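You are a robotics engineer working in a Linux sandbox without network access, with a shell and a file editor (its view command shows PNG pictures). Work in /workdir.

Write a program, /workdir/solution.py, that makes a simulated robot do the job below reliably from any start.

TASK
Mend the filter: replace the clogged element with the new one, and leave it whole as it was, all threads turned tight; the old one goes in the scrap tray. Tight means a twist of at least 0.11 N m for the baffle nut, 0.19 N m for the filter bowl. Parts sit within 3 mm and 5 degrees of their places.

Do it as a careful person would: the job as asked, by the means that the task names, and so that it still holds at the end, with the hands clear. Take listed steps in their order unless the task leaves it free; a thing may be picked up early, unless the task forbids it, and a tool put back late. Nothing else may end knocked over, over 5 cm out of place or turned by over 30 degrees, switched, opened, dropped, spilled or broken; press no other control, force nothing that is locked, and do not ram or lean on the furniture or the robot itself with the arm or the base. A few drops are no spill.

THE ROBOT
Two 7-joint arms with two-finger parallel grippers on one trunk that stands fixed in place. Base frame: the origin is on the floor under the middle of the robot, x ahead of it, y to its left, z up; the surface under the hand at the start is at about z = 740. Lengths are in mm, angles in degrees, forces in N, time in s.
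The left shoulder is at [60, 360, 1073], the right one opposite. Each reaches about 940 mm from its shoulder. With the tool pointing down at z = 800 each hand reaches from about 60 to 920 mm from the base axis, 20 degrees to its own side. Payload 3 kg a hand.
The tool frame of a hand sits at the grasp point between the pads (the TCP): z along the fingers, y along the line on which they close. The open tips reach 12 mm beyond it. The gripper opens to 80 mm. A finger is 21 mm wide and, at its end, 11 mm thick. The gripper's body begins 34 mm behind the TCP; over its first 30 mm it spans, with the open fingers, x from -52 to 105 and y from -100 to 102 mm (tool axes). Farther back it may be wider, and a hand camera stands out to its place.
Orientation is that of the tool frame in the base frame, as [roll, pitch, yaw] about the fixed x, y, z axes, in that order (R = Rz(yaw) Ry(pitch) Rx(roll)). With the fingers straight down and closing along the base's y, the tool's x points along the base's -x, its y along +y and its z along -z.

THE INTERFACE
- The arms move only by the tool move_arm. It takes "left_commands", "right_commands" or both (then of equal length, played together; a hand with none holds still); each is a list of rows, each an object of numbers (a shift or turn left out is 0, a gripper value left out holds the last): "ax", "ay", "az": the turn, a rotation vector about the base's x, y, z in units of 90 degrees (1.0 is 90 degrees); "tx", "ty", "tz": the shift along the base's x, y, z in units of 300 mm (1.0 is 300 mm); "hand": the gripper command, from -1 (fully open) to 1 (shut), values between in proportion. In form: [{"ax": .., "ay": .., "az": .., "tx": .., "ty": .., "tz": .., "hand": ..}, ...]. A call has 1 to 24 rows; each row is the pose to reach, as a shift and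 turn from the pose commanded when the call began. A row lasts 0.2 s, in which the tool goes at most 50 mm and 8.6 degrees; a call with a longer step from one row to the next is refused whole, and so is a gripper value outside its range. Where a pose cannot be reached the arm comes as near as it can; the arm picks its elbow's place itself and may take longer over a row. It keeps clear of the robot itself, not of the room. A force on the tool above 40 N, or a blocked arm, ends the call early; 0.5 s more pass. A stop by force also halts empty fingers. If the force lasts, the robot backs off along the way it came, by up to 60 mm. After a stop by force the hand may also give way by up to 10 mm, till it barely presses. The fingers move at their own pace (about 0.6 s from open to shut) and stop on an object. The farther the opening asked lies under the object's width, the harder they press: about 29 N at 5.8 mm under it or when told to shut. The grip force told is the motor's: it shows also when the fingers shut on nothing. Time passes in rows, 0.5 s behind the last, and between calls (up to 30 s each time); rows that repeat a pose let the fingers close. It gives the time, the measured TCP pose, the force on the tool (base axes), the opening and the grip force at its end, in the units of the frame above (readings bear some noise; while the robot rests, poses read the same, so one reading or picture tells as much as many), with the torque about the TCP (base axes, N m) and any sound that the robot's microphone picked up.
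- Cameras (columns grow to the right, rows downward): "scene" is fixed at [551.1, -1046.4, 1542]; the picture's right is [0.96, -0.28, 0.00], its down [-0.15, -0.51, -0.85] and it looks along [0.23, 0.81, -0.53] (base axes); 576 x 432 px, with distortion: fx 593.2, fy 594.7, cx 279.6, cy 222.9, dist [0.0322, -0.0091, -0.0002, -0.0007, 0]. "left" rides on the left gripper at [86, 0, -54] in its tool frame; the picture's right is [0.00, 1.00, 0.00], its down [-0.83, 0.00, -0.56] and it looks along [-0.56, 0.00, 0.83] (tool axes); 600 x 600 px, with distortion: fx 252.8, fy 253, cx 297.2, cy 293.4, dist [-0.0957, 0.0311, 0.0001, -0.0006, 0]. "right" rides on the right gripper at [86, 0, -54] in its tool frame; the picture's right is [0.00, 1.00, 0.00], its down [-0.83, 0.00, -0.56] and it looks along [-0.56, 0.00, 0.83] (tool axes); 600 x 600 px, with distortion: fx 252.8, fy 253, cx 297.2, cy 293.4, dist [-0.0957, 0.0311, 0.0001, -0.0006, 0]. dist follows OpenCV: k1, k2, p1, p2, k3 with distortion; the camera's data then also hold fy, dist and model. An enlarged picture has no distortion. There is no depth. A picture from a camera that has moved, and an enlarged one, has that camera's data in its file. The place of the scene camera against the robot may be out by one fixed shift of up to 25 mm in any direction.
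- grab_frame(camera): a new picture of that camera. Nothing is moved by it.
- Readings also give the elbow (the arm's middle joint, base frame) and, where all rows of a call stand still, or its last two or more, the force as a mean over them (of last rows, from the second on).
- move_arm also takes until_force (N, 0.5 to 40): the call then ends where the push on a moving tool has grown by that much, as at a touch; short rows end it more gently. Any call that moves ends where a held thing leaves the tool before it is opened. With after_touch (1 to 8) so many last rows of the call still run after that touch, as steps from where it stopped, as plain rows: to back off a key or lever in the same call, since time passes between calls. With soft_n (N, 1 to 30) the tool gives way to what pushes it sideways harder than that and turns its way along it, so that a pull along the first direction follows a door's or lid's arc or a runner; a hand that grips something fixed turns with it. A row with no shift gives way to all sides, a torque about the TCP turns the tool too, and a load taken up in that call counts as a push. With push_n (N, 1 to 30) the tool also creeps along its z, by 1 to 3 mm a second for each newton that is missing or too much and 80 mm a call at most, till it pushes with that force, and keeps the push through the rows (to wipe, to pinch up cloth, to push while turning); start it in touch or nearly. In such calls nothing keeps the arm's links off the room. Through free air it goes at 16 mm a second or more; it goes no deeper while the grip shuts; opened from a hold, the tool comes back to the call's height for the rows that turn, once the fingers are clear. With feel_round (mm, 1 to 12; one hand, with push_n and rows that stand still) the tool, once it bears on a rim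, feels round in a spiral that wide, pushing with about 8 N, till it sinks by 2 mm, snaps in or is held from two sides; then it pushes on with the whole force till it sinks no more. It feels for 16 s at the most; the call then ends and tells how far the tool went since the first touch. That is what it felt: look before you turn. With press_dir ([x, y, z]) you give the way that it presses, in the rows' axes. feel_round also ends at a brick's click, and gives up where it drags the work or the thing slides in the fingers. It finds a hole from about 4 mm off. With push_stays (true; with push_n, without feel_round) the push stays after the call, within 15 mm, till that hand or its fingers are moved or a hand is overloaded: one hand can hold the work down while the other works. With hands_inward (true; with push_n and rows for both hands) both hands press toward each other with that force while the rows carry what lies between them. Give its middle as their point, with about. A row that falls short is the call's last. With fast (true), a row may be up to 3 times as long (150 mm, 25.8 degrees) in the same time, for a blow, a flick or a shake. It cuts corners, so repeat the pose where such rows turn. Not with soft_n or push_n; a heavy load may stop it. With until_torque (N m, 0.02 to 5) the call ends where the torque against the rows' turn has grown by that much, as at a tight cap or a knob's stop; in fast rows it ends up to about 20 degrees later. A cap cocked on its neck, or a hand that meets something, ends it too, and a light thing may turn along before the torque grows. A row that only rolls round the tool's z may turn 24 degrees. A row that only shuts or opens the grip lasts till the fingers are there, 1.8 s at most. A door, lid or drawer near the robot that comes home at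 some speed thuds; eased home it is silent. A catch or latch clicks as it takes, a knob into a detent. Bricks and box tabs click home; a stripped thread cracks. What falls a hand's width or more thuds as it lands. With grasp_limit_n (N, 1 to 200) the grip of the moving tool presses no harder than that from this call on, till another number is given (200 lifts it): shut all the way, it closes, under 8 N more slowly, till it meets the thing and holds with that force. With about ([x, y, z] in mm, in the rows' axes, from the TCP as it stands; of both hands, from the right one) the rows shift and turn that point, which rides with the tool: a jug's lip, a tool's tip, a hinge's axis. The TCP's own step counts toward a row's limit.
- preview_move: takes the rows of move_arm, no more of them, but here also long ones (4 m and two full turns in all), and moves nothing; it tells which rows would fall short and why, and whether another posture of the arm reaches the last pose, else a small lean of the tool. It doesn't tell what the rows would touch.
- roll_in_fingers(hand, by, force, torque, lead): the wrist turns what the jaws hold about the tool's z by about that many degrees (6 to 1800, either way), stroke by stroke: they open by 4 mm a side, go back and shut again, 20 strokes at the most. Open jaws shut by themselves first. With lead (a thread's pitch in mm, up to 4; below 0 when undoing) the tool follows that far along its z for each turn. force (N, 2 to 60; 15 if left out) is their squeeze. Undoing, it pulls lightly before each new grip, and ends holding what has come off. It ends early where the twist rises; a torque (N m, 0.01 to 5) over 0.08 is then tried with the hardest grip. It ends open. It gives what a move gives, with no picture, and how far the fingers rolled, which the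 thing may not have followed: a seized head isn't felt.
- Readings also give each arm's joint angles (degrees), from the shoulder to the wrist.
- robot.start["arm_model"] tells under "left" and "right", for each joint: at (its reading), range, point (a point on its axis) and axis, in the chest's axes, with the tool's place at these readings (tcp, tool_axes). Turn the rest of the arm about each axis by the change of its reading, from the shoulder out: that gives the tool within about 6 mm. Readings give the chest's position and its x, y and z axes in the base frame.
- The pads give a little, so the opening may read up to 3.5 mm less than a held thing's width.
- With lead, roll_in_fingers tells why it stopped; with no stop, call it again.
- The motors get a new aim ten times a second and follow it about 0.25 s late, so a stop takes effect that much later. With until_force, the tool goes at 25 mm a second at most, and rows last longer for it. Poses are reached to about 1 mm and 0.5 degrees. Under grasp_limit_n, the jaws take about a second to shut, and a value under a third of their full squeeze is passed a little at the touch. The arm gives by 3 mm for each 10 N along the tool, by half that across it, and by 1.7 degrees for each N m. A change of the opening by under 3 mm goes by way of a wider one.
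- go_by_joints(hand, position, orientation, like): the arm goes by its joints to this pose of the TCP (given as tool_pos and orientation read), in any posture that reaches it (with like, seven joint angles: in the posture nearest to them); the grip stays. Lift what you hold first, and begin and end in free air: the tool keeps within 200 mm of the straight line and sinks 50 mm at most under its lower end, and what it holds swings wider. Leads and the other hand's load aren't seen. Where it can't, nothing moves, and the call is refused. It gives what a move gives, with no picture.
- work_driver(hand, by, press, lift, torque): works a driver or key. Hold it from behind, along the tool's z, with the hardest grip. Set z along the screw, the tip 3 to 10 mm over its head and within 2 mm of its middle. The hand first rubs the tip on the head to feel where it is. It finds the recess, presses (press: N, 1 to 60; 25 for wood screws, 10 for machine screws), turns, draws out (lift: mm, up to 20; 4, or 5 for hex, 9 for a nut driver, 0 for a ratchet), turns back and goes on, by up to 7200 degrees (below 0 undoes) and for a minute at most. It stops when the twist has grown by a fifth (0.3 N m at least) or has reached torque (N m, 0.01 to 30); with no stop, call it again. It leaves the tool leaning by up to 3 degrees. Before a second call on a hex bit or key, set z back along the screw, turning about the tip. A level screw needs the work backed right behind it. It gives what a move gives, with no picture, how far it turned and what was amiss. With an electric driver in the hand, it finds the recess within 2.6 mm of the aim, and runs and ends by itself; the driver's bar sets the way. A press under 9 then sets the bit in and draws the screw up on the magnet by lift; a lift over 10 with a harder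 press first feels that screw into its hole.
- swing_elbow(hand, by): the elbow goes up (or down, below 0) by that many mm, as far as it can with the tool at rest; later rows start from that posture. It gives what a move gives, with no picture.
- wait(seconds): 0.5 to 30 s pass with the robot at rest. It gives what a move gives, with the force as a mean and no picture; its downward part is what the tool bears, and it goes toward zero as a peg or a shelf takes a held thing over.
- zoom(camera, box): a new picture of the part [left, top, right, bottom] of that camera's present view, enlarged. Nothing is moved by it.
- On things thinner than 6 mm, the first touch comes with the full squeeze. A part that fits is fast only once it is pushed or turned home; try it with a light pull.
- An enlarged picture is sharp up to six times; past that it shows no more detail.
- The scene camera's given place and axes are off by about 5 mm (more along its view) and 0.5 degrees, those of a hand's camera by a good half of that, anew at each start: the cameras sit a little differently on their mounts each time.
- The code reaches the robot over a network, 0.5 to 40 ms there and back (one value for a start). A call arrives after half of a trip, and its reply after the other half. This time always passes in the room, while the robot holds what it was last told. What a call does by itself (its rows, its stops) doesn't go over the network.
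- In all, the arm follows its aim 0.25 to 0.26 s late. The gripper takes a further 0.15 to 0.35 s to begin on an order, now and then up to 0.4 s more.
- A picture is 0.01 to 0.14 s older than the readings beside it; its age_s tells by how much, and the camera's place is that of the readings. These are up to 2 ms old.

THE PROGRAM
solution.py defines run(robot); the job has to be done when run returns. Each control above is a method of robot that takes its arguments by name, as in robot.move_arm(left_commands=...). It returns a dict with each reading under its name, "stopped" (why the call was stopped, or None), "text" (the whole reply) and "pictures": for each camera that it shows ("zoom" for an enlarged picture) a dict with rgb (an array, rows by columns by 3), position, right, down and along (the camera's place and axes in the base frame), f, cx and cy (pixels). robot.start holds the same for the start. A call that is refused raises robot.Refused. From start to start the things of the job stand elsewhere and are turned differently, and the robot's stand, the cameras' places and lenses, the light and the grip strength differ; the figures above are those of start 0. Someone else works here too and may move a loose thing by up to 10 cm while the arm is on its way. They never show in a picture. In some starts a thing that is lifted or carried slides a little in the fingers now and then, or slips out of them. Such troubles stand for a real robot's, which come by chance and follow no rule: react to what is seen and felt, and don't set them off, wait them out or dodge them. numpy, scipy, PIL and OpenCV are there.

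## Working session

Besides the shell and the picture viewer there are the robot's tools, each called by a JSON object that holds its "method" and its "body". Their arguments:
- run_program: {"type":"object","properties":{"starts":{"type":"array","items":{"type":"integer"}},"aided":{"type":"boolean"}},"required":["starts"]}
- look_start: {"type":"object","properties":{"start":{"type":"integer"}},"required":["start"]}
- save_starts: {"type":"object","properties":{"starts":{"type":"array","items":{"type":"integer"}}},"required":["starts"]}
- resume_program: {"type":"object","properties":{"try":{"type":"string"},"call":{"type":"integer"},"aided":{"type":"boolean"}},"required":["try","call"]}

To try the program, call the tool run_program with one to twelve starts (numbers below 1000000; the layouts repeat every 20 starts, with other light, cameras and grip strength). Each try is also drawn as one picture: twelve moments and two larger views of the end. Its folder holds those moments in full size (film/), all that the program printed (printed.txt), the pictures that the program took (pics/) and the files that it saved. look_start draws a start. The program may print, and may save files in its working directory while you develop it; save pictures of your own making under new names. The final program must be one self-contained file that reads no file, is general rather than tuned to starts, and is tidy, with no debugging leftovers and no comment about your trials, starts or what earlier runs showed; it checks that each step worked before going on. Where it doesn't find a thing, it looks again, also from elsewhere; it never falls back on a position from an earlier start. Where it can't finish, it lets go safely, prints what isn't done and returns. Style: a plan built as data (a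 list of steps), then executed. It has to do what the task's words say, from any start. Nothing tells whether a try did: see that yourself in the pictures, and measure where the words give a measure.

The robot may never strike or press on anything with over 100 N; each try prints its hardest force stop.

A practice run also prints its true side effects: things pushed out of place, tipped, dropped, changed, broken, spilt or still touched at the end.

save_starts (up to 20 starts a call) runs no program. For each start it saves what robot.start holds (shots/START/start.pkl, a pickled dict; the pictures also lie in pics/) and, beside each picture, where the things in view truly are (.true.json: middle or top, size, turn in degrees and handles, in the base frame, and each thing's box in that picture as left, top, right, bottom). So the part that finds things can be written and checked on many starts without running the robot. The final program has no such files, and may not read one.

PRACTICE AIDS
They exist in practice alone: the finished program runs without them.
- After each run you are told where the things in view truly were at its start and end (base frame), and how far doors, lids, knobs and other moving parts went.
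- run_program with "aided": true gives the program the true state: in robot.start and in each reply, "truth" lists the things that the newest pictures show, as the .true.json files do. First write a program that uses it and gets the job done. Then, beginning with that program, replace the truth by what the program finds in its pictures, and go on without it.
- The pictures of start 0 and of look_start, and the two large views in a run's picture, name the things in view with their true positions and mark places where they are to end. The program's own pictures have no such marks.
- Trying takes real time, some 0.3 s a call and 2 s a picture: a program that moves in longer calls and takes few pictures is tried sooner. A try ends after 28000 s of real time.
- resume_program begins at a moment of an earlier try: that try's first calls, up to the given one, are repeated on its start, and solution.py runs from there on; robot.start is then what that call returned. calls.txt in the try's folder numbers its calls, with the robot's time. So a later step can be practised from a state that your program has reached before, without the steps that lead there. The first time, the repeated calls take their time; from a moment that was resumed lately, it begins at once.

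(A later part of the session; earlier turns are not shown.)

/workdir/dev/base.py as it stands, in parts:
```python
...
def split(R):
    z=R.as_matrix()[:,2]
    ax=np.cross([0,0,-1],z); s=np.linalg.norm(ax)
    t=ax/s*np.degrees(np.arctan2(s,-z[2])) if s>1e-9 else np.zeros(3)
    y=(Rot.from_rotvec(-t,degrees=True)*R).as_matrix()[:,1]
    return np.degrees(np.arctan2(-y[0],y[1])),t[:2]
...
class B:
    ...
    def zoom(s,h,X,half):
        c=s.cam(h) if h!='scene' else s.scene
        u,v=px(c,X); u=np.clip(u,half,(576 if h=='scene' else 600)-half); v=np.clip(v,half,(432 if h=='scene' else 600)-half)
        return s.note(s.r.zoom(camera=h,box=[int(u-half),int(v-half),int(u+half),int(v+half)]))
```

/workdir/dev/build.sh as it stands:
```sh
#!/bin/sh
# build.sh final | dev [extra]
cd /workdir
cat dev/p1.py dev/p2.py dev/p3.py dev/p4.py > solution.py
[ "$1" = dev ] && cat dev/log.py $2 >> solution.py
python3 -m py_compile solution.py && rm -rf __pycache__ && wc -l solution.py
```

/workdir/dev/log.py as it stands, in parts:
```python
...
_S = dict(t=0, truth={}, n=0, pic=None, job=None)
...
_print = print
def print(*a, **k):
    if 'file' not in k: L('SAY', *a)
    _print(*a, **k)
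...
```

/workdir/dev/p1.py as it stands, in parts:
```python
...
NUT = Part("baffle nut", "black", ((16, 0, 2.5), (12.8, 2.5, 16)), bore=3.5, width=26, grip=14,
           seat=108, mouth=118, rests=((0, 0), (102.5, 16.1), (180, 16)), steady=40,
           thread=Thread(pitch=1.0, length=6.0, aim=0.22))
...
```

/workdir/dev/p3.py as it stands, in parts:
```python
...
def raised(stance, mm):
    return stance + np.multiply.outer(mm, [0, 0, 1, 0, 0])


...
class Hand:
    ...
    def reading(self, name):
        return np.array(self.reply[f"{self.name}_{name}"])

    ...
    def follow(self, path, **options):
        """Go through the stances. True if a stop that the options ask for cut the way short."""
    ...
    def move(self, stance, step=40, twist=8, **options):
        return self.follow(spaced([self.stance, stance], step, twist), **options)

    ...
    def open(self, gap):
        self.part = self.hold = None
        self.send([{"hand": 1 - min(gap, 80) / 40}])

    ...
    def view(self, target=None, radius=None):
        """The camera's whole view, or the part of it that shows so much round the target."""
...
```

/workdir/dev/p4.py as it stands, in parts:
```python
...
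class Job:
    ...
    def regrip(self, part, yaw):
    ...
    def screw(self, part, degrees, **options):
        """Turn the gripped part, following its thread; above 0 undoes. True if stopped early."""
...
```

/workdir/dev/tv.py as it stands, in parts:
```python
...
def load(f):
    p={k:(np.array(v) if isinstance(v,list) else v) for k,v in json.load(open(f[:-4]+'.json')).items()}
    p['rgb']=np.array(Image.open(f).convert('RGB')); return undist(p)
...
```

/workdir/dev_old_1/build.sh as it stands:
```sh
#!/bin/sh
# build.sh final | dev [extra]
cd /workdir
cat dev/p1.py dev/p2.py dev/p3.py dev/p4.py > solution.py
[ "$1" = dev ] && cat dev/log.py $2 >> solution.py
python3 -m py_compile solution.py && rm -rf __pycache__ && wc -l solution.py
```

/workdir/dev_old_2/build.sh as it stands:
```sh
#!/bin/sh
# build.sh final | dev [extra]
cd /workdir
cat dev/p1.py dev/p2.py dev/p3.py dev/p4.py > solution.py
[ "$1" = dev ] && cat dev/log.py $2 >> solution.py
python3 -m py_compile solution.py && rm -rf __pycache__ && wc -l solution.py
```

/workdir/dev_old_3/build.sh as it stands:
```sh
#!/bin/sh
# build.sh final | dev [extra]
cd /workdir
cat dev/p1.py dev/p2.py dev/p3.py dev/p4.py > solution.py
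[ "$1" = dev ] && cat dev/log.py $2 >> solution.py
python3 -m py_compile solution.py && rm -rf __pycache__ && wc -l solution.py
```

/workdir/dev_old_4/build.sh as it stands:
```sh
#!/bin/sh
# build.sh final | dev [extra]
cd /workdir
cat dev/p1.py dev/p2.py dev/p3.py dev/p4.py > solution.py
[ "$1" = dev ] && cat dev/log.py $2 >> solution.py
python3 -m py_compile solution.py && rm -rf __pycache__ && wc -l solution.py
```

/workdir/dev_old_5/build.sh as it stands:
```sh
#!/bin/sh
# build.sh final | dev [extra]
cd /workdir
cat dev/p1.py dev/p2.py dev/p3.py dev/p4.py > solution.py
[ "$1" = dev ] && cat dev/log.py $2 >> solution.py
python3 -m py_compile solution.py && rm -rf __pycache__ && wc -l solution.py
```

{"method": "resume_program", "body": {"try": "034_start1044", "call": 181}}

```text
start 1044: the program ran to its end; ended at 329 s after 0 calls; force stops 0; side effects: af baffle is still touched; picture: runs/037_start1044/film.png
truly, at the start (base frame, mm): new element middle [795.0, -237.0, 756.0], turned -141.0 degrees; baffle nut middle [765.0, 50.0, 856.0], turned -90.0 degrees; filter bowl middle [765.0, 50.0, 852.0], turned -90.0 degrees; clogged element middle [765.0, 50.0, 832.0], turned -90.0 degrees; scrap tray top [805.0, 270.0, 744.0], turned -90.0 degrees
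truly, at the end (base frame, mm): new element middle [765.0, 50.0, 832.0], turned -142.0 degrees; baffle nut middle [765.0, 50.0, 862.0], turned 36.0 degrees; filter bowl middle [669.0, 195.0, 790.0], turned 145.0 degrees; clogged element middle [806.0, 270.0, 760.0], turned -19.0 degrees; scrap tray top [805.0, 270.0, 744.0], turned -90.0 degrees; scrap tray middle [805.0, 270.0, 757.0], turned -90.0 degrees; leaflet middle [1094.0, 174.0, 873.0], turned -71.0 degrees
stopped in row 3 (left hand): it sank and bears again, or is held from two sides; the commanded pose is now the measured one
time_s: 328.5
left_tool_pos: [764.4, 51.8, 869.8]
left_orientation: [-179.8, 0.0, 109.9]
left_wrist_force: [-0.8, 0.4, 0.6]
left_mean force: [-0.99, 0.1, 7.48]
left_wrist_torque: [0.01, -0.08, 0.0]
left_finger_gap: 25.3
left_gripper_force: 28.0
right_tool_pos: [519.9, -401.1, 1020.9]
right_orientation: [-180.0, 0.0, 179.8]
right_wrist_force: [-1.4, 0.1, -0.7]
right_mean force: [0.04, 0.04, -0.08]
right_wrist_torque: [0.01, 0.0, 0.0]
right_finger_gap: 34.0
right_gripper_force: 0.1
the left tool went since the first touch: [-1.8, 2.9, -4.0]
stopped in row 3 (left hand): it sank and bears again, or is held from two sides; the commanded pose is now the measured one
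```

{"method": "resume_program", "body": {"try": "034_start1044", "call": 278}}

```text
start 1044: the program ran to its end; ended at 487 s after 0 calls; force stops 0; side effects: af bowl is still touched; picture: runs/038_start1044/film.png
truly, at the start (base frame, mm): new element middle [795.0, -237.0, 756.0], turned -141.0 degrees; baffle nut middle [765.0, 50.0, 856.0], turned -90.0 degrees; filter bowl middle [765.0, 50.0, 852.0], turned -90.0 degrees; clogged element middle [765.0, 50.0, 832.0], turned -90.0 degrees; scrap tray top [805.0, 270.0, 744.0], turned -90.0 degrees
truly, at the end (base frame, mm): new element middle [765.0, 50.0, 832.0], turned -142.0 degrees; baffle nut middle [765.0, 50.0, 856.0], turned 12.0 degrees; filter bowl middle [765.0, 50.0, 854.0], turned -45.0 degrees; scrap tray middle [805.0, 270.0, 757.0], turned -90.0 degrees; leaflet middle [1094.0, 174.0, 873.0], turned -71.0 degrees
None
time_s: 486.7
left_tool_pos: [764.2, 50.3, 870.5]
left_orientation: [-179.9, 1.0, -24.5]
left_wrist_force: [0.8, -1.2, -0.5]
left_wrist_torque: [-0.01, -0.06, -0.03]
left_finger_gap: 41.2
left_gripper_force: 27.5
right_tool_pos: [520.0, -401.1, 1020.9]
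right_orientation: [-180.0, -0.1, 179.8]
right_wrist_force: [-0.3, 0.2, 0.2]
right_wrist_torque: [-0.06, 0.0, -0.03]
right_finger_gap: 34.0
right_gripper_force: 0.1
```

```bash
cd /workdir; cp final_v2.py solution.py
```

```text
(no output)
```

```bash
cd /workdir; cat runs/0[2-3]*/log.txt | grep -o "stopped in row.*" | sed 's/[0-9]\+/N/g; s/left\|right/X/g' | cut -c1-110 | sort | uniq -c | sort -rn | head -20; grep -H "stopped in row" runs/0*/log.txt | grep -v "as much as was asked\|it sank\|torque" | cut -c1-400 | tail -20
```

```text
    763 stopped in row N (X hand): the force on the tool changed by as much as was asked; the commanded pose now lies 
     72 stopped in row N (X hand): it sank and bears again, or is held from two sides; the commanded pose is now the m
     33 stopped in row N (X hand): the held thing X the tool; the commanded pose is now the measured one
      1 stopped in row N (X hand): the force on the tool passed its limit at N N (the readings are from after the stop
runs/026_start267/log.txt: 276.7   . 150 r 10   [752.3, 3.3, 908.9] [-179.8, 7.9, -117.1] F [0.0, -0.3, -0.7] T 0.03 gap 0.0 stopped in row 10 (right hand): the held thing left the tool; the commanded pose is now the measured one
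runs/026_start270/log.txt: 166.3   . 92 r 17   [771.4, -207.1, 885.7] [179.9, -0.2, -49.4] F [0.6, -0.9, -0.1] T 0.01 gap 0.2 heard: thud | stopped in row 12 (right hand): the held thing left the tool; the commanded pose is now the measured one
runs/027_start274/log.txt: 247.0   . 128 l 13   [802.4, 94.7, 864.3] [-179.7, 16.3, 176.2] F [0.1, 1.1, 0.5] T 0.01 gap 0.0 heard: thud | stopped in row 13 (left hand): the held thing left the tool; the commanded pose is now the measured one
runs/027_start275/log.txt: 512.2   . 282 r 2   [760.1, -225.8, 856.8] [-179.9, -0.1, -120.0] F [0.6, -0.9, 0.0] T 0.01 gap 0.0 stopped in row 2 (right hand): the held thing left the tool; the commanded pose is now the measured one
runs/027_start277/log.txt: 485.7   . 266 l 1 H1.00  [765.2, 50.9, 864.8] [-179.9, 0.0, -113.5] F [-0.3, 0.6, 0.2] T 0.02 gap 25.9 stops so far: 1, the hardest at 40 N | stopped in row 1 (left hand): the force on the tool passed its limit at 40 N (the readings are from after the stop); the commanded pose is now the measured one
runs/027_start278/log.txt: 465.0   . 264 r 11   [769.6, -174.5, 887.1] [-179.8, 0.1, -119.6] F [-2.0, -0.1, 1.0] T 0.03 gap 0.2 stopped in row 8 (right hand): the held thing left the tool; the commanded pose is now the measured one
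runs/028_start303/log.txt: 474.6   . 273 r 15   [778.5, -229.4, 909.6] [-179.8, 0.0, -126.2] F [-0.8, 0.5, 1.9] T 0.0 gap 0.0 stopped in row 12 (right hand): the held thing left the tool; the commanded pose is now the measured one
runs/028_start306/log.txt: 242.3   . 130 l 13   [778.5, 59.1, 886.3] [179.7, 4.1, 143.0] F [1.2, 1.3, -0.9] T -0.03 gap 0.1 stopped in row 7 (left hand): the held thing left the tool; the commanded pose is now the measured one
runs/028_start307/log.txt: 233.6   . 126 l 13   [801.5, 198.7, 856.8] [179.9, 4.3, 174.0] F [0.1, 1.5, 0.1] T -0.03 gap 0.1 stopped in row 13 (left hand): the held thing left the tool; the commanded pose is now the measured one
runs/028_start308/log.txt: 238.8   . 129 l 13   [813.2, 217.8, 857.8] [-179.8, 4.0, 180.0] F [0.5, 0.1, 0.7] T -0.01 gap 0.1 stopped in row 13 (left hand): the held thing left the tool; the commanded pose is now the measured one
runs/028_start313/log.txt: 186.5   . 103 r 8   [761.2, -421.8, 869.4] [-180.0, 0.0, -129.9] F [-0.2, -1.0, -0.2] T 0.03 gap 0.2 stopped in row 1 (right hand): the held thing left the tool; the commanded pose is now the measured one
runs/031_start323/log.txt:  68.0   . 40 r 24   [765.9, -152.8, 930.1] [179.9, -0.1, 16.6] F [0.3, -2.3, 0.8] T -0.02 gap 0.0 stopped in row 3 (right hand): the held thing left the tool; the commanded pose is now the measured one
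runs/031_start324/log.txt:1038.8   . 477 l 18   [759.4, 465.4, 804.3] [-179.9, -0.2, 92.5] F [0.1, -0.4, 0.1] T -0.04 gap 0.0 stopped in row 10 (left hand): the held thing left the tool; the commanded pose is now the measured one
runs/031_start330/log.txt: 451.1   . 252 r 8   [765.8, -304.3, 858.0] [179.8, -0.2, -127.9] F [0.1, -1.0, 0.5] T -0.01 gap 0.0 stopped in row 8 (right hand): the held thing left the tool; the commanded pose is now the measured one
runs/032_start324/log.txt: 456.3   . 208 l 23   [693.8, 233.1, 878.6] [179.7, -16.4, 42.7] F [1.2, -0.2, 0.5] T 0.01 gap 0.0 heard: thud | stopped in row 11 (left hand): the held thing left the tool; the commanded pose is now the measured one
runs/032_start324/log.txt: 751.6   . 339 l 1 H-0.14  [518.8, 399.3, 1017.7] [180.0, 0.0, 179.7] F [0.2, 0.1, -0.1] T 0.0 gap 45.6 stopped in row 1 (right hand): the held thing left the tool; the commanded pose is now the measured one
runs/032_start347/log.txt:  77.2   . 43 r 22   [767.8, -24.3, 958.7] [179.7, -0.1, 3.0] F [-0.3, -1.4, -0.4] T 0.01 gap 0.1 stopped in row 7 (right hand): the held thing left the tool; the commanded pose is now the measured one
runs/033_start370/log.txt:  78.7   . 43 r 22   [745.3, -194.6, 857.6] [179.9, 0.1, -119.9] F [-0.3, -0.4, 0.0] T -0.01 gap 0.0 stopped in row 22 (right hand): the held thing left the tool; the commanded pose is now the measured one
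runs/033_start371/log.txt:  81.3   . 45 r 22   [791.2, -179.5, 858.1] [-179.6, -0.1, -120.0] F [0.6, 0.2, 0.1] T 0.01 gap 0.0 stopped in row 22 (right hand): the held thing left the tool; the commanded pose is now the measured one
runs/033_start373/log.txt: 508.8   . 243 r 2   [718.3, -457.9, 857.9] [179.9, 23.7, -139.2] F [-0.3, 0.0, -0.1] T -0.02 gap 0.0 stopped in row 2 (right hand): the held thing left the tool; the commanded pose is now the measured one
```

```bash
cd /workdir; awk '$1>=462 && $1<=497' runs/027_start277/log.txt | cut -c1-200
```

```text
 462.9   . 255 l 13  {'until_torque': 0.22} [764.9, 50.0, 866.7] [179.9, 0.0, -24.2] F [-5.0, 0.3, 0.8] T 0.03 gap 25.5 
 464.5   . 256 l 1 H0.05  [764.9, 50.1, 866.7] [179.9, 0.0, -24.4] F [0.3, -1.0, 0.4] T 0.0 gap 37.4 
 467.6   . 257 l 13   [765.0, 50.5, 866.8] [-179.9, -0.1, -113.1] F [-0.1, -0.1, -0.3] T -0.02 gap 37.4 
 468.7   . 258 l 1 H1.00  [765.0, 50.2, 866.7] [179.8, 0.2, -113.6] F [-0.4, 0.8, -0.4] T 0.0 gap 25.5 
 471.8   . 259 l 13  {'until_torque': 0.22} [764.8, 50.1, 866.2] [179.8, 0.1, -23.9] F [-2.3, -2.4, -0.1] T -0.02 gap 25.5 
 472.9   . 260 l 1 H0.05  [765.9, 50.7, 866.1] [179.8, 0.2, -23.9] F [0.6, 1.0, 0.4] T -0.01 gap 37.5 
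 476.0   . 261 l 13   [764.9, 50.7, 866.4] [179.8, -0.1, -113.3] F [0.5, -0.3, -0.2] T -0.03 gap 37.5 
 477.3   . 262 l 1 H1.00  [765.1, 50.2, 866.4] [179.8, -0.1, -113.5] F [1.9, -1.9, -0.2] T 0.0 gap 25.7 
 480.4   . 263 l 13  {'until_torque': 0.22} [764.7, 50.1, 865.5] [179.8, -0.1, -24.0] F [-0.2, 0.5, 2.8] T -0.03 gap 25.7 
 481.5   . 264 l 1 H0.05  [765.0, 50.2, 864.4] [179.8, -0.1, -23.8] F [0.0, 0.2, 0.0] T -0.02 gap 37.4 
 484.7   . 265 l 13   [765.5, 51.0, 864.1] [-179.9, 0.0, -113.4] F [0.1, -0.6, -0.2] T 0.0 gap 37.4 
 485.7   . 266 l 1 H1.00  [765.2, 50.9, 864.8] [-179.9, 0.0, -113.5] F [-0.3, 0.6, 0.2] T 0.02 gap 25.9 stops so far: 1, the hardest at 40 N | stopped in row 1 (left hand): the force on the tool passe
 488.8   . 267 l 13  {'until_torque': 0.22} [764.0, 50.4, 864.1] [-179.9, -0.1, -24.1] F [-8.3, 0.9, 0.7] T 0.0 gap 25.9 
 490.3   . 268 l 1 H0.05  [764.1, 50.5, 864.1] [-179.9, -0.2, -24.3] F [0.4, -0.7, -0.6] T -0.02 gap 37.7 
 493.4   . 269 l 13   [765.3, 50.2, 863.7] [-179.9, -0.1, -113.1] F [0.5, -0.1, -0.1] T -0.01 gap 37.7 
 494.6   . 270 l 1 H1.00  [764.9, 50.2, 863.9] [180.0, -0.1, -113.5] F [-0.7, 1.0, 0.8] T -0.02 gap 26.0 
```

```bash
cd /workdir; cmp solution.py final_v2.py && echo same
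```

```text
same
```

{"method": "run_program", "body": {"starts": [1052,1053,1054,1055,1056,1057,1058,1059,1060,1061,1062,1063]}}

```text
start 1052: the program ran to its end; ended at 521 s after 307 calls; force stops 0; side effects: none; picture: runs/039_start1052/film.png
truly, at the start (base frame, mm): new element middle [794.0, -94.0, 756.0], turned -88.0 degrees; baffle nut middle [765.0, 50.0, 856.0], turned -90.0 degrees; filter bowl middle [765.0, 50.0, 852.0], turned -90.0 degrees; clogged element middle [765.0, 50.0, 832.0], turned -90.0 degrees; scrap tray top [805.0, 270.0, 744.0], turned -90.0 degrees
truly, at the end (base frame, mm): new element middle [764.0, 50.0, 832.0], turned -118.0 degrees; baffle nut middle [765.0, 50.0, 856.0], turned 15.0 degrees; filter bowl middle [765.0, 50.0, 852.0], turned 138.0 degrees; clogged element middle [807.0, 269.0, 760.0], turned -20.0 degrees; scrap tray top [805.0, 270.0, 744.0], turned -90.0 degrees; scrap tray middle [805.0, 270.0, 757.0], turned -90.0 degrees
The filter is mended.

start 1053: the program ran to its end; ended at 576 s after 327 calls; force stops 0; side effects: none; picture: runs/039_start1053/film.png
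truly, at the start (base frame, mm): new element middle [708.0, -184.0, 756.0], turned 170.0 degrees; baffle nut middle [765.0, -150.0, 856.0], turned -90.0 degrees; filter bowl middle [765.0, -150.0, 852.0], turned -90.0 degrees; clogged element middle [765.0, -150.0, 832.0], turned -90.0 degrees; scrap tray top [805.0, 70.0, 744.0], turned -90.0 degrees
truly, at the end (base frame, mm): new element middle [766.0, -150.0, 832.0], turned -131.0 degrees; baffle nut middle [765.0, -150.0, 856.0], turned -11.0 degrees; filter bowl middle [765.0, -150.0, 852.0], turned 142.0 degrees; clogged element middle [808.0, 67.0, 760.0], turned -48.0 degrees; scrap tray top [805.0, 70.0, 744.0], turned -90.0 degrees
put the baffle nut on: the baffle nut slipped out of the fingers
The filter is mended.

start 1054: the program ran to its end; ended at 495 s after 289 calls; force stops 0; side effects: none; picture: runs/039_start1054/film.png
truly, at the start (base frame, mm): new element middle [804.0, -278.0, 756.0], turned 44.0 degrees; baffle nut middle [765.0, -100.0, 856.0], turned -90.0 degrees; filter bowl middle [765.0, -100.0, 852.0], turned -90.0 degrees; clogged element middle [765.0, -100.0, 832.0], turned -90.0 degrees; scrap tray top [805.0, 120.0, 744.0], turned -90.0 degrees; scrap tray middle [805.0, 120.0, 757.0], turned -90.0 degrees
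truly, at the end (base frame, mm): new element middle [765.0, -100.0, 832.0], turned -26.0 degrees; baffle nut middle [765.0, -100.0, 856.0], turned 140.0 degrees; filter bowl middle [765.0, -100.0, 852.0], turned 141.0 degrees; clogged element middle [801.0, 118.0, 760.0], turned -50.0 degrees; scrap tray top [805.0, 120.0, 744.0], turned -90.0 degrees
The filter is mended.

start 1055: the program ran to its end; ended at 563 s after 346 calls; force stops 0; side effects: none; picture: runs/039_start1055/film.png
truly, at the start (base frame, mm): new element middle [847.0, -242.0, 756.0], turned 175.0 degrees; baffle nut middle [765.0, -50.0, 856.0], turned -90.0 degrees; filter bowl middle [765.0, -50.0, 852.0], turned -90.0 degrees; clogged element middle [765.0, -50.0, 832.0], turned -90.0 degrees; scrap tray top [805.0, 170.0, 744.0], turned -90.0 degrees
truly, at the end (base frame, mm): new element middle [765.0, -50.0, 832.0], turned -125.0 degrees; baffle nut middle [765.0, -50.0, 856.0], turned 141.0 degrees; filter bowl middle [765.0, -50.0, 852.0], turned -130.0 degrees; clogged element middle [809.0, 171.0, 760.0], turned -29.0 degrees; scrap tray top [805.0, 170.0, 744.0], turned -90.0 degrees
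The filter is mended.

start 1056: the program ran to its end; ended at 649 s after 397 calls; force stops 0; side effects: none; picture: runs/039_start1056/film.png
truly, at the start (base frame, mm): new element middle [666.0, -261.0, 756.0], turned -17.0 degrees; baffle nut middle [765.0, -100.0, 856.0], turned -90.0 degrees; filter bowl middle [765.0, -100.0, 852.0], turned -90.0 degrees; clogged element middle [765.0, -100.0, 832.0], turned -90.0 degrees; scrap tray top [805.0, 120.0, 744.0], turned -90.0 degrees
truly, at the end (base frame, mm): new element middle [765.0, -100.0, 832.0], turned 69.0 degrees; baffle nut middle [765.0, -100.0, 856.0], turned 126.0 degrees; filter bowl middle [765.0, -100.0, 852.0], turned 48.0 degrees; clogged element middle [809.0, 121.0, 760.0], turned -47.0 degrees; scrap tray top [805.0, 120.0, 744.0], turned -90.0 degrees
put the new element on the stem: the new element slipped out of the fingers
put the new element on the stem: the new element slipped out of the fingers
put the new element on the stem: the new element slipped out of the fingers
The filter is mended.

start 1057: the program ran to its end; ended at 521 s after 309 calls; force stops 0; side effects: none; picture: runs/039_start1057/film.png
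truly, at the start (base frame, mm): new element middle [758.0, -33.0, 756.0], turned 99.0 degrees; baffle nut middle [765.0, 50.0, 856.0], turned -90.0 degrees; filter bowl middle [765.0, 50.0, 852.0], turned -90.0 degrees; clogged element middle [765.0, 50.0, 832.0], turned -90.0 degrees; scrap tray top [805.0, 270.0, 744.0], turned -90.0 degrees
truly, at the end (base frame, mm): new element middle [765.0, 49.0, 832.0], turned 85.0 degrees; baffle nut middle [765.0, 50.0, 856.0], turned -4.0 degrees; filter bowl middle [765.0, 50.0, 852.0], turned 136.0 degrees; clogged element middle [806.0, 272.0, 760.0], turned -19.0 degrees; scrap tray top [805.0, 270.0, 744.0], turned -90.0 degrees; scrap tray middle [805.0, 270.0, 757.0], turned -90.0 degrees
The filter is mended.

start 1058: the program ran to its end; ended at 518 s after 304 calls; force stops 0; side effects: none; picture: runs/039_start1058/film.png
truly, at the start (base frame, mm): new element middle [709.0, 2.0, 756.0], turned 62.0 degrees; baffle nut middle [765.0, -100.0, 856.0], turned -90.0 degrees; filter bowl middle [765.0, -100.0, 852.0], turned -90.0 degrees; clogged element middle [765.0, -100.0, 832.0], turned -90.0 degrees; scrap tray top [805.0, 120.0, 744.0], turned -90.0 degrees
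truly, at the end (base frame, mm): new element middle [764.0, -100.0, 832.0], turned 42.0 degrees; baffle nut middle [765.0, -100.0, 856.0], turned 34.0 degrees; filter bowl middle [765.0, -100.0, 852.0], turned 47.0 degrees; clogged element middle [805.0, 119.0, 760.0], turned -50.0 degrees; scrap tray top [805.0, 120.0, 744.0], turned -90.0 degrees
The filter is mended.

start 1059: the program ran to its end; ended at 498 s after 292 calls; force stops 0; side effects: none; picture: runs/039_start1059/film.png
truly, at the start (base frame, mm): new element middle [668.0, -285.0, 756.0], turned -174.0 degrees; baffle nut middle [765.0, -50.0, 856.0], turned -90.0 degrees; filter bowl middle [765.0, -50.0, 852.0], turned -90.0 degrees; clogged element middle [765.0, -50.0, 832.0], turned -90.0 degrees; scrap tray top [805.0, 170.0, 744.0], turned -90.0 degrees; scrap tray middle [805.0, 170.0, 757.0], turned -90.0 degrees
truly, at the end (base frame, mm): new element middle [765.0, -50.0, 832.0], turned -154.0 degrees; baffle nut middle [765.0, -50.0, 856.0], turned 135.0 degrees; filter bowl middle [765.0, -50.0, 852.0], turned 136.0 degrees; clogged element middle [805.0, 172.0, 760.0], turned -27.0 degrees; scrap tray top [805.0, 170.0, 744.0], turned -90.0 degrees
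The filter is mended.

start 1060: the program ran to its end; ended at 524 s after 308 calls; force stops 0; side effects: none; picture: runs/039_start1060/film.png
truly, at the start (base frame, mm): new element middle [836.0, -291.0, 756.0], turned 19.0 degrees; baffle nut middle [765.0, -100.0, 856.0], turned -90.0 degrees; filter bowl middle [765.0, -100.0, 852.0], turned -90.0 degrees; clogged element middle [765.0, -100.0, 832.0], turned -90.0 degrees; scrap tray top [805.0, 120.0, 744.0], turned -90.0 degrees
truly, at the end (base frame, mm): new element middle [765.0, -101.0, 832.0], turned -40.0 degrees; baffle nut middle [765.0, -100.0, 856.0], turned 20.0 degrees; filter bowl middle [765.0, -100.0, 852.0], turned 46.0 degrees; clogged element middle [804.0, 121.0, 760.0], turned -48.0 degrees; scrap tray top [805.0, 120.0, 744.0], turned -90.0 degrees
The filter is mended.

start 1061: the program ran to its end; ended at 517 s after 317 calls; force stops 0; side effects: none; picture: runs/039_start1061/film.png
truly, at the start (base frame, mm): new element middle [847.0, -281.0, 756.0], turned -88.0 degrees; baffle nut middle [765.0, -250.0, 856.0], turned -90.0 degrees; filter bowl middle [765.0, -250.0, 852.0], turned -90.0 degrees; clogged element middle [765.0, -250.0, 832.0], turned -90.0 degrees; scrap tray top [805.0, -30.0, 744.0], turned -90.0 degrees
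truly, at the end (base frame, mm): new element middle [765.0, -250.0, 832.0], turned -39.0 degrees; baffle nut middle [765.0, -250.0, 856.0], turned 16.0 degrees; filter bowl middle [765.0, -250.0, 852.0], turned 130.0 degrees; clogged element middle [798.0, -22.0, 760.0], turned -140.0 degrees; scrap tray top [805.0, -30.0, 744.0], turned -90.0 degrees
The filter is mended.

start 1062: the program ran to its end; ended at 505 s after 298 calls; force stops 0; side effects: none; picture: runs/039_start1062/film.png
truly, at the start (base frame, mm): new element middle [818.0, -172.0, 756.0], turned -26.0 degrees; baffle nut middle [765.0, 0.0, 856.0], turned -90.0 degrees; filter bowl middle [765.0, 0.0, 852.0], turned -90.0 degrees; clogged element middle [765.0, 0.0, 832.0], turned -90.0 degrees; scrap tray top [805.0, 220.0, 744.0], turned -90.0 degrees
truly, at the end (base frame, mm): new element middle [765.0, 0.0, 832.0], turned 14.0 degrees; baffle nut middle [765.0, 0.0, 856.0], turned 94.0 degrees; filter bowl middle [765.0, 0.0, 852.0], turned 108.0 degrees; clogged element middle [808.0, 220.0, 760.0], turned -30.0 degrees; scrap tray top [805.0, 220.0, 744.0], turned -90.0 degrees; scrap tray middle [805.0, 220.0, 757.0], turned -90.0 degrees
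The filter is mended.

start 1063: the program ran to its end; ended at 507 s after 303 calls; force stops 0; side effects: none; picture: runs/039_start1063/film.png
truly, at the start (base frame, mm): new element middle [767.0, -306.0, 756.0], turned -76.0 degrees; baffle nut middle [765.0, -150.0, 856.0], turned -90.0 degrees; filter bowl middle [765.0, -150.0, 852.0], turned -90.0 degrees; clogged element middle [765.0, -150.0, 832.0], turned -90.0 degrees; scrap tray top [805.0, 70.0, 744.0], turned -90.0 degrees; scrap tray middle [805.0, 70.0, 757.0], turned -90.0 degrees
truly, at the end (base frame, mm): new element middle [766.0, -150.0, 832.0], turned 15.0 degrees; baffle nut middle [765.0, -150.0, 856.0], turned 15.0 degrees; filter bowl middle [765.0, -150.0, 852.0], turned 137.0 degrees; clogged element middle [807.0, 70.0, 760.0], turned -49.0 degrees; scrap tray top [805.0, 70.0, 744.0], turned -90.0 degrees
The filter is mended.
```

View /workdir/runs/039_start1056/film.png

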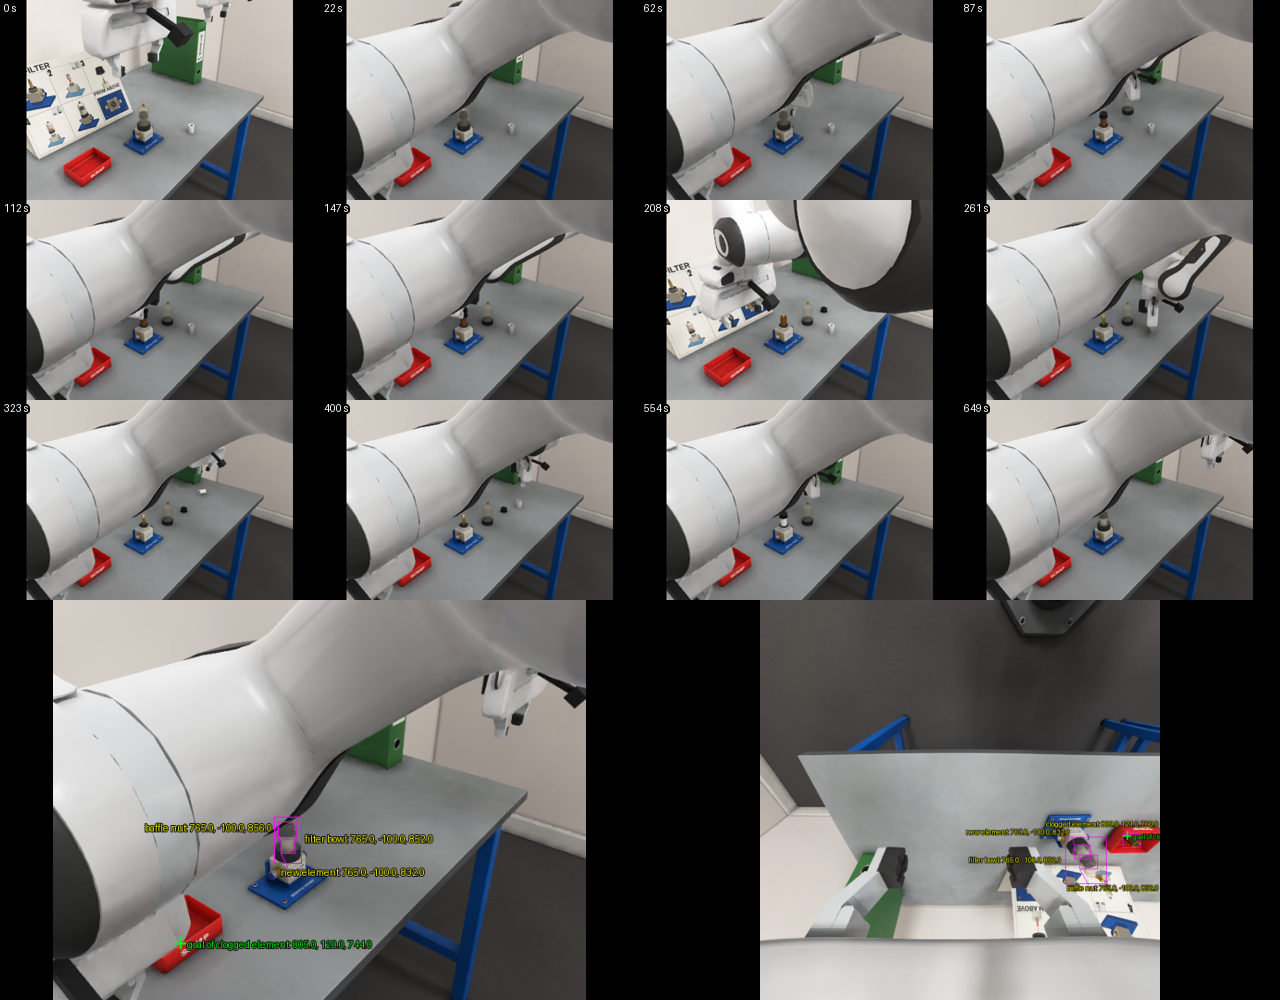

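```bash
cd /workdir; for s in 1055 1056 1062; do echo == $s; python3 - <<E
L=[l.split() for l in open('runs/039_start$s/calls.txt')]; t=0; o=[]
for l in L: o.append((int(l[0]),round(float(l[1])-t,1),l[3])); t=float(l[1])
p=[n for n,d,k in o if k=='preview_move']; print('previews',p,'last',o[-1][0])
print(' '.join('%d:%s%.1f'%(n,k[0],d) for n,d,k in o[p[-1]-12:p[-1]+2]))
E
done; python3 - <<'E'
import pickle
m=pickle.load(open('/workdir/runs/035_start1044/meta.pkl','rb')); print(m[max(m)]['truth']['filter bowl'])
E
```

```text
== 1055
previews [106, 128, 132, 162, 174, 249] last 346
238:m0.7 239:m0.7 240:m0.7 241:m0.7 242:m0.7 243:m0.7 244:m1.9 245:m1.1 246:m2.5 247:m0.9 248:z0.0 249:p0.5 250:m1.7 251:m0.9
== 1056
previews [115, 140, 161, 182, 201, 202, 222, 240, 264, 338] last 397
327:m0.7 328:m0.7 329:m0.7 330:m0.7 331:m0.8 332:m0.7 333:m0.9 334:m1.1 335:m2.5 336:m0.9 337:z0.0 338:p0.5 339:m1.9 340:m1.1
== 1062
previews [107, 131, 159, 237] last 298
226:m0.7 227:m0.7 228:m0.8 229:m0.7 230:m0.7 231:m1.1 232:m1.2 233:m2.9 234:m1.0 235:m0.9 236:z0.0 237:p1.3 238:m2.0 239:m0.9
{'name': 'filter bowl', 'centre': [765.0, 50.0, 852.0], 'size': [47.0, 46.0, 100.0], 'yaw': 135.0, 'tilt': 0, 'foot_top_z': [802.0, 902.0]}
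```

```bash
cd /workdir; for s in 1055 1056 1062; do grep zoom runs/039_start$s/calls.txt | tail -1; done; cat > solution.py <<'E'
import numpy as np
def run(robot):
    s = robot.start
    h = min(("left", "right"), key=lambda n: s[n + "_tool_pos"][2] + abs(s[n + "_tool_pos"][0] - 765))
    bowl = s[h + "_tool_pos"][2] > 910
    name, need, z = ("filter bowl", 0.19, 871) if bowl else ("baffle nut", 0.11, 865.5)
    def mv(rows, **k): return robot.move_arm(**{h + "_commands": rows}, **k)
    def yaw(): return [t["yaw"] for t in robot.zoom(camera=h, box=[0, 0, 600, 600])["truth"] if t["name"] == name]
    before = yaw(); dz = (z - s[h + "_tool_pos"][2]) / 300
    mv([{"tz": dz * k / 8} for k in range(1, 9)]); mv([{"hand": 1}])
    out = []
    for k in range(30):
        mv([{"az": -0.6 / 90}])
        t = np.mean([mv([{"az": 0}])[h + "_wrist_torque"][2] for _ in range(4)]); out.append(round(float(t), 2))
        if t > need + 0.03: break
    mv([{"hand": -0.5}]); mv([{"tz": -dz * k / 4} for k in range(1, 5)])
    print(name, "true turn before", before, "after", yaw(), "twists", out)
E
```

```text
344 558.0 s zoom
395 645.0 s zoom
296 500.9 s zoom
```

{"method": "resume_program", "body": {"try": "039_start1056", "call": 337, "aided": true}}

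```text
start 1056: the program ran to its end; ended at 674 s after 156 calls; force stops 0; side effects: none; picture: runs/040_start1056/film.png
truly, at the start (base frame, mm): new element middle [666.0, -261.0, 756.0], turned -17.0 degrees; baffle nut middle [765.0, -100.0, 856.0], turned -90.0 degrees; filter bowl middle [765.0, -100.0, 852.0], turned -90.0 degrees; clogged element middle [765.0, -100.0, 832.0], turned -90.0 degrees; scrap tray top [805.0, 120.0, 744.0], turned -90.0 degrees
truly, at the end (base frame, mm): new element middle [563.0, -298.0, 756.0], turned 62.0 degrees; baffle nut middle [774.0, -375.0, 748.0], turned 126.0 degrees; filter bowl middle [765.0, -260.0, 790.0], turned 33.0 degrees; clogged element middle [809.0, 121.0, 760.0], turned -39.0 degrees; scrap tray top [805.0, 120.0, 744.0], turned -90.0 degrees; scrap tray middle [805.0, 120.0, 757.0], turned -90.0 degrees; leaflet middle [1050.0, -24.0, 873.0], turned -95.0 degrees
filter bowl true turn before [33.0] after [33.0] twists [0.01, -0.0, -0.01, 0.01, -0.01, 0.0, 0.02, 0.01, -0.01, -0.01, -0.02, -0.0, 0.01, -0.0, -0.01, -0.02, 0.0, 0.02, -0.0, 0.01, -0.01, -0.01, 0.0, 0.0, -0.0, 0.01, 0.0, -0.0, 0.01, 0.01]
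```

{"method": "resume_program", "body": {"try": "039_start1062", "call": 236, "aided": true}}

```text
start 1062: the program ran to its end; ended at 418 s after 16 calls; force stops 0; side effects: none; picture: runs/041_start1062/film.png
truly, at the start (base frame, mm): new element middle [818.0, -172.0, 756.0], turned -26.0 degrees; baffle nut middle [765.0, 0.0, 856.0], turned -90.0 degrees; filter bowl middle [765.0, 0.0, 852.0], turned -90.0 degrees; clogged element middle [765.0, 0.0, 832.0], turned -90.0 degrees; scrap tray top [805.0, 220.0, 744.0], turned -90.0 degrees
truly, at the end (base frame, mm): new element middle [766.0, 0.0, 832.0], turned 15.0 degrees; baffle nut middle [765.0, 0.0, 856.0], turned 88.0 degrees; filter bowl middle [716.0, -149.0, 790.0], turned 125.0 degrees; clogged element middle [808.0, 220.0, 760.0], turned -29.0 degrees; scrap tray top [805.0, 220.0, 744.0], turned -90.0 degrees; scrap tray middle [805.0, 220.0, 757.0], turned -90.0 degrees; leaflet middle [1068.0, -25.0, 873.0], turned -71.0 degrees
baffle nut true turn before [89.0] after [88.0] twists [0.14, 0.19]
```

```bash
cd /workdir; cat > dev/x10.py <<'E'
# practice only: after tightening, twist each part with the least twist asked and see whether it turns
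_t = Job.tighten
def _probe(j, part):
    _t(j, part)
    h, need = j.worker, (0.11 if part is NUT else 0.19)
    def yaw(): h.view(); return _S['truth'][part.name]['yaw']
    before, up = yaw(), h.stance
    j.regrip(part, 0); out = []
    for k in range(40):
        j.screw(part, -0.4)
        ts = []
        for _ in range(5): h.follow(np.array([h.stance])); ts.append(h.reading('wrist_torque')[2])
        out.append(round(float(np.mean(ts)), 2))
        if out[-1] > need + 0.01: break
    h.open(part.opening); h.move(raised(h.stance, up[2] - h.stance[2]), 12)
    _print('PROBE', part.name, 'true turn before', before, 'after', yaw(), 'twists', out)
Job.tighten = _probe
PLAN = [s._replace(action=Job.tighten) if 'tight' in s.title else s for s in PLAN]
E
dev/build.sh dev dev/x10.py
```

```text
1841 solution.py
```

{"method": "run_program", "body": {"starts": [381,384,387,390,395,396], "aided": true}}

```text
start 381: the program ran to its end; ended at 485 s after 312 calls; force stops 0; side effects: none; picture: runs/042_start381/film.png
truly, at the start (base frame, mm): new element middle [847.0, -281.0, 756.0], turned -88.0 degrees; baffle nut middle [765.0, -250.0, 856.0], turned -90.0 degrees; filter bowl middle [765.0, -250.0, 852.0], turned -90.0 degrees; clogged element middle [765.0, -250.0, 832.0], turned -90.0 degrees; scrap tray top [805.0, -30.0, 744.0], turned -90.0 degrees
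truly, at the end (base frame, mm): new element middle [764.0, -250.0, 832.0], turned -48.0 degrees; baffle nut middle [765.0, -250.0, 856.0], turned 18.0 degrees; filter bowl middle [765.0, -250.0, 852.0], turned 136.0 degrees; clogged element middle [806.0, -32.0, 760.0], turned -140.0 degrees; scrap tray top [805.0, -30.0, 744.0], turned -90.0 degrees
PROBE baffle nut true turn before 18.0 after 18.0 twists [0.18]
PROBE filter bowl true turn before 136.0 after 136.0 twists [0.27]
The filter is mended.

start 384: the program ran to its end; ended at 729 s after 582 calls; force stops 0; side effects: none; picture: runs/042_start384/film.png
truly, at the start (base frame, mm): new element middle [795.0, -237.0, 756.0], turned -141.0 degrees; baffle nut middle [765.0, 50.0, 856.0], turned -90.0 degrees; filter bowl middle [765.0, 50.0, 852.0], turned -90.0 degrees; clogged element middle [765.0, 50.0, 832.0], turned -90.0 degrees; scrap tray top [805.0, 270.0, 744.0], turned -90.0 degrees; scrap tray middle [805.0, 270.0, 757.0], turned -90.0 degrees
truly, at the end (base frame, mm): new element middle [766.0, 50.0, 832.0], turned -132.0 degrees; baffle nut middle [765.0, 50.0, 856.0], turned 20.0 degrees; filter bowl middle [765.0, 50.0, 852.0], turned 135.0 degrees; clogged element middle [807.0, 269.0, 760.0], turned -19.0 degrees; scrap tray top [805.0, 270.0, 744.0], turned -90.0 degrees; scrap tray middle [805.0, 270.0, 757.0], turned -90.0 degrees
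put the baffle nut on: the fingers did not close on the baffle nut
PROBE baffle nut true turn before 20.0 after 20.0 twists [0.01, 0.07, 0.04, 0.02, 0.09, 0.05, 0.04, 0.1, -0.0, 0.02, -0.01, 0.01, 0.04, 0.07, -0.01, 0.01, 0.06, -0.0, -0.0, -0.01, 0.05, -0.03, -0.07, 0.02, -0.01, -0.05, 0.03, 0.02, -0.01, -0.06, -0.07, -0.04, 0.01, -0.03, -0.07, 0.0, 0.02, 0.02, -0.02, 0.02]
PROBE filter bowl true turn before 135.0 after 135.0 twists [0.13, 0.23]
The filter is mended.

start 387: the program ran to its end; ended at 534 s after 333 calls; force stops 0; side effects: none; picture: runs/042_start387/film.png
truly, at the start (base frame, mm): new element middle [663.0, 48.0, 756.0], turned 0.0 degrees; baffle nut middle [765.0, 0.0, 856.0], turned -90.0 degrees; filter bowl middle [765.0, 0.0, 852.0], turned -90.0 degrees; clogged element middle [765.0, 0.0, 832.0], turned -90.0 degrees; scrap tray top [805.0, 220.0, 744.0], turned -90.0 degrees
truly, at the end (base frame, mm): new element middle [765.0, 0.0, 832.0], turned 39.0 degrees; baffle nut middle [765.0, 0.0, 856.0], turned 34.0 degrees; filter bowl middle [765.0, 0.0, 852.0], turned 158.0 degrees; clogged element middle [805.0, 220.0, 760.0], turned -41.0 degrees; scrap tray top [805.0, 220.0, 744.0], turned -90.0 degrees; scrap tray middle [805.0, 220.0, 757.0], turned -90.0 degrees
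set the filter bowl aside: the filter bowl slipped out of the fingers
PROBE baffle nut true turn before 34.0 after 34.0 twists [0.08, 0.15]
PROBE filter bowl true turn before 158.0 after 158.0 twists [0.26]
The filter is mended.

start 390: the program ran to its end; ended at 537 s after 335 calls; force stops 0; side effects: none; picture: runs/042_start390/film.png
truly, at the start (base frame, mm): new element middle [834.0, -226.0, 756.0], turned -20.0 degrees; baffle nut middle [765.0, -50.0, 856.0], turned -90.0 degrees; filter bowl middle [765.0, -50.0, 852.0], turned -90.0 degrees; clogged element middle [765.0, -50.0, 832.0], turned -90.0 degrees; scrap tray top [805.0, 170.0, 744.0], turned -90.0 degrees
truly, at the end (base frame, mm): new element middle [765.0, -50.0, 832.0], turned -90.0 degrees; baffle nut middle [765.0, -50.0, 856.0], turned 126.0 degrees; filter bowl middle [765.0, -50.0, 852.0], turned 139.0 degrees; clogged element middle [803.0, 172.0, 760.0], turned -28.0 degrees; scrap tray top [805.0, 170.0, 744.0], turned -90.0 degrees
PROBE baffle nut true turn before 126.0 after 126.0 twists [-0.03, 0.14]
PROBE filter bowl true turn before 139.0 after 139.0 twists [0.23]
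The filter is mended.

start 395: the program ran to its end; ended at 528 s after 336 calls; force stops 0; side effects: none; picture: runs/042_start395/film.png
truly, at the start (base frame, mm): new element middle [847.0, -242.0, 756.0], turned 175.0 degrees; baffle nut middle [765.0, -50.0, 856.0], turned -90.0 degrees; filter bowl middle [765.0, -50.0, 852.0], turned -90.0 degrees; clogged element middle [765.0, -50.0, 832.0], turned -90.0 degrees; scrap tray top [805.0, 170.0, 744.0], turned -90.0 degrees; scrap tray middle [805.0, 170.0, 757.0], turned -90.0 degrees
truly, at the end (base frame, mm): new element middle [765.0, -50.0, 832.0], turned 115.0 degrees; baffle nut middle [765.0, -50.0, 856.0], turned 31.0 degrees; filter bowl middle [765.0, -50.0, 852.0], turned 123.0 degrees; clogged element middle [810.0, 168.0, 760.0], turned -30.0 degrees; scrap tray top [805.0, 170.0, 744.0], turned -90.0 degrees
PROBE baffle nut true turn before 32.0 after 31.0 twists [0.15]
PROBE filter bowl true turn before 123.0 after 123.0 twists [0.29]
The filter is mended.

start 396: the program ran to its end; ended at 690 s after 558 calls; force stops 0; side effects: none; picture: runs/042_start396/film.png
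truly, at the start (base frame, mm): new element middle [666.0, -261.0, 756.0], turned -17.0 degrees; baffle nut middle [765.0, -100.0, 856.0], turned -90.0 degrees; filter bowl middle [765.0, -100.0, 852.0], turned -90.0 degrees; clogged element middle [765.0, -100.0, 832.0], turned -90.0 degrees; scrap tray top [805.0, 120.0, 744.0], turned -90.0 degrees
truly, at the end (base frame, mm): new element middle [765.0, -100.0, 832.0], turned 23.0 degrees; baffle nut middle [765.0, -100.0, 856.0], turned 126.0 degrees; filter bowl middle [765.0, -100.0, 852.0], turned 141.0 degrees; clogged element middle [803.0, 120.0, 760.0], turned -49.0 degrees; scrap tray top [805.0, 120.0, 744.0], turned -90.0 degrees
PROBE baffle nut true turn before 128.0 after 126.0 twists [0.05, -0.03, 0.06, 0.01, 0.05, -0.01, 0.06, 0.03, 0.07, 0.02, -0.02, 0.0, -0.04, 0.02, -0.03, -0.03, 0.02, -0.08, -0.12, -0.03, 0.04, -0.04, -0.02, -0.01, 0.04, -0.02, 0.04, 0.07, 0.06, 0.05, -0.02, 0.09, 0.1, 0.08, 0.09, 0.11, 0.11, 0.09, 0.01, 0.07]
PROBE filter bowl true turn before 141.0 after 141.0 twists [0.24]
The filter is mended.
```

```bash
cd /workdir; cp final_v2.py solution.py; for r in runs/042_*; do echo $r; grep -B14 " nip_up " $r/log.txt | grep -o " T [-0-9.]*\|nip_up [A-Za-z]*" | tr -d '\n' | sed 's/ T / /g; s/True/True\n/g'; done
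```

```text
runs/042_start381
 0.02 -0.02 -0.01 -0.02 -0.01 -0.03 0.01 0.0 0.02 0.14 0.19 0.2 0.25 0.23nip_up True
 -0.01 0.03 0.0 0.04 0.06 0.02 0.02 -0.03 0.07 0.08 0.21 0.27 0.29 0.35nip_up True
runs/042_start384
 0.02 0.02 0.0 0.0 -0.03 0.0 0.01 -0.03 0.05 0.04 0.09 0.2 0.24 0.24nip_up True
 0.0 -0.03 0.0 0.01 -0.02 -0.04 0.1 0.19 0.28 0.25 0.24 0.31 0.34 0.64nip_up True
runs/042_start387
 0.03 0.0 -0.01 0.01 -0.03 0.05 0.13 0.11 0.14 0.18 0.15 0.22 0.18 0.37nip_up True
 0.01 0.01 0.0 -0.07 0.0 0.0 -0.01 0.0 0.06 0.16 0.26 0.26 0.35 0.38nip_up True
runs/042_start390
 -0.04 0.0 0.01 -0.04 0.01 0.01 0.0 0.03 0.01 -0.03 0.16 0.05 0.21 0.35nip_up True
 0.02 0.04 0.03 -0.02 0.0 -0.02 -0.02 0.08 0.19 0.24 0.22 0.29 0.3 0.34nip_up True
runs/042_start395
 0.01 0.01 0.02 -0.02 -0.02 -0.02 0.0 0.07 0.22 0.12 0.1 0.2 0.32 0.37nip_up True
 0.02 0.01 -0.03 0.01 0.04 0.01 -0.02 0.08 0.18 0.25 0.26 0.33 0.3 0.35nip_up True
runs/042_start396
 0.0 -0.01 0.02 0.01 -0.05 -0.02 -0.02 -0.03 0.05 0.09 0.11 0.24 0.22 0.21nip_up True
 0.01 0.01 -0.03 -0.01 -0.04 0.01 -0.08 0.02 0.15 0.26 0.23 0.31 0.33 0.34nip_up True
```

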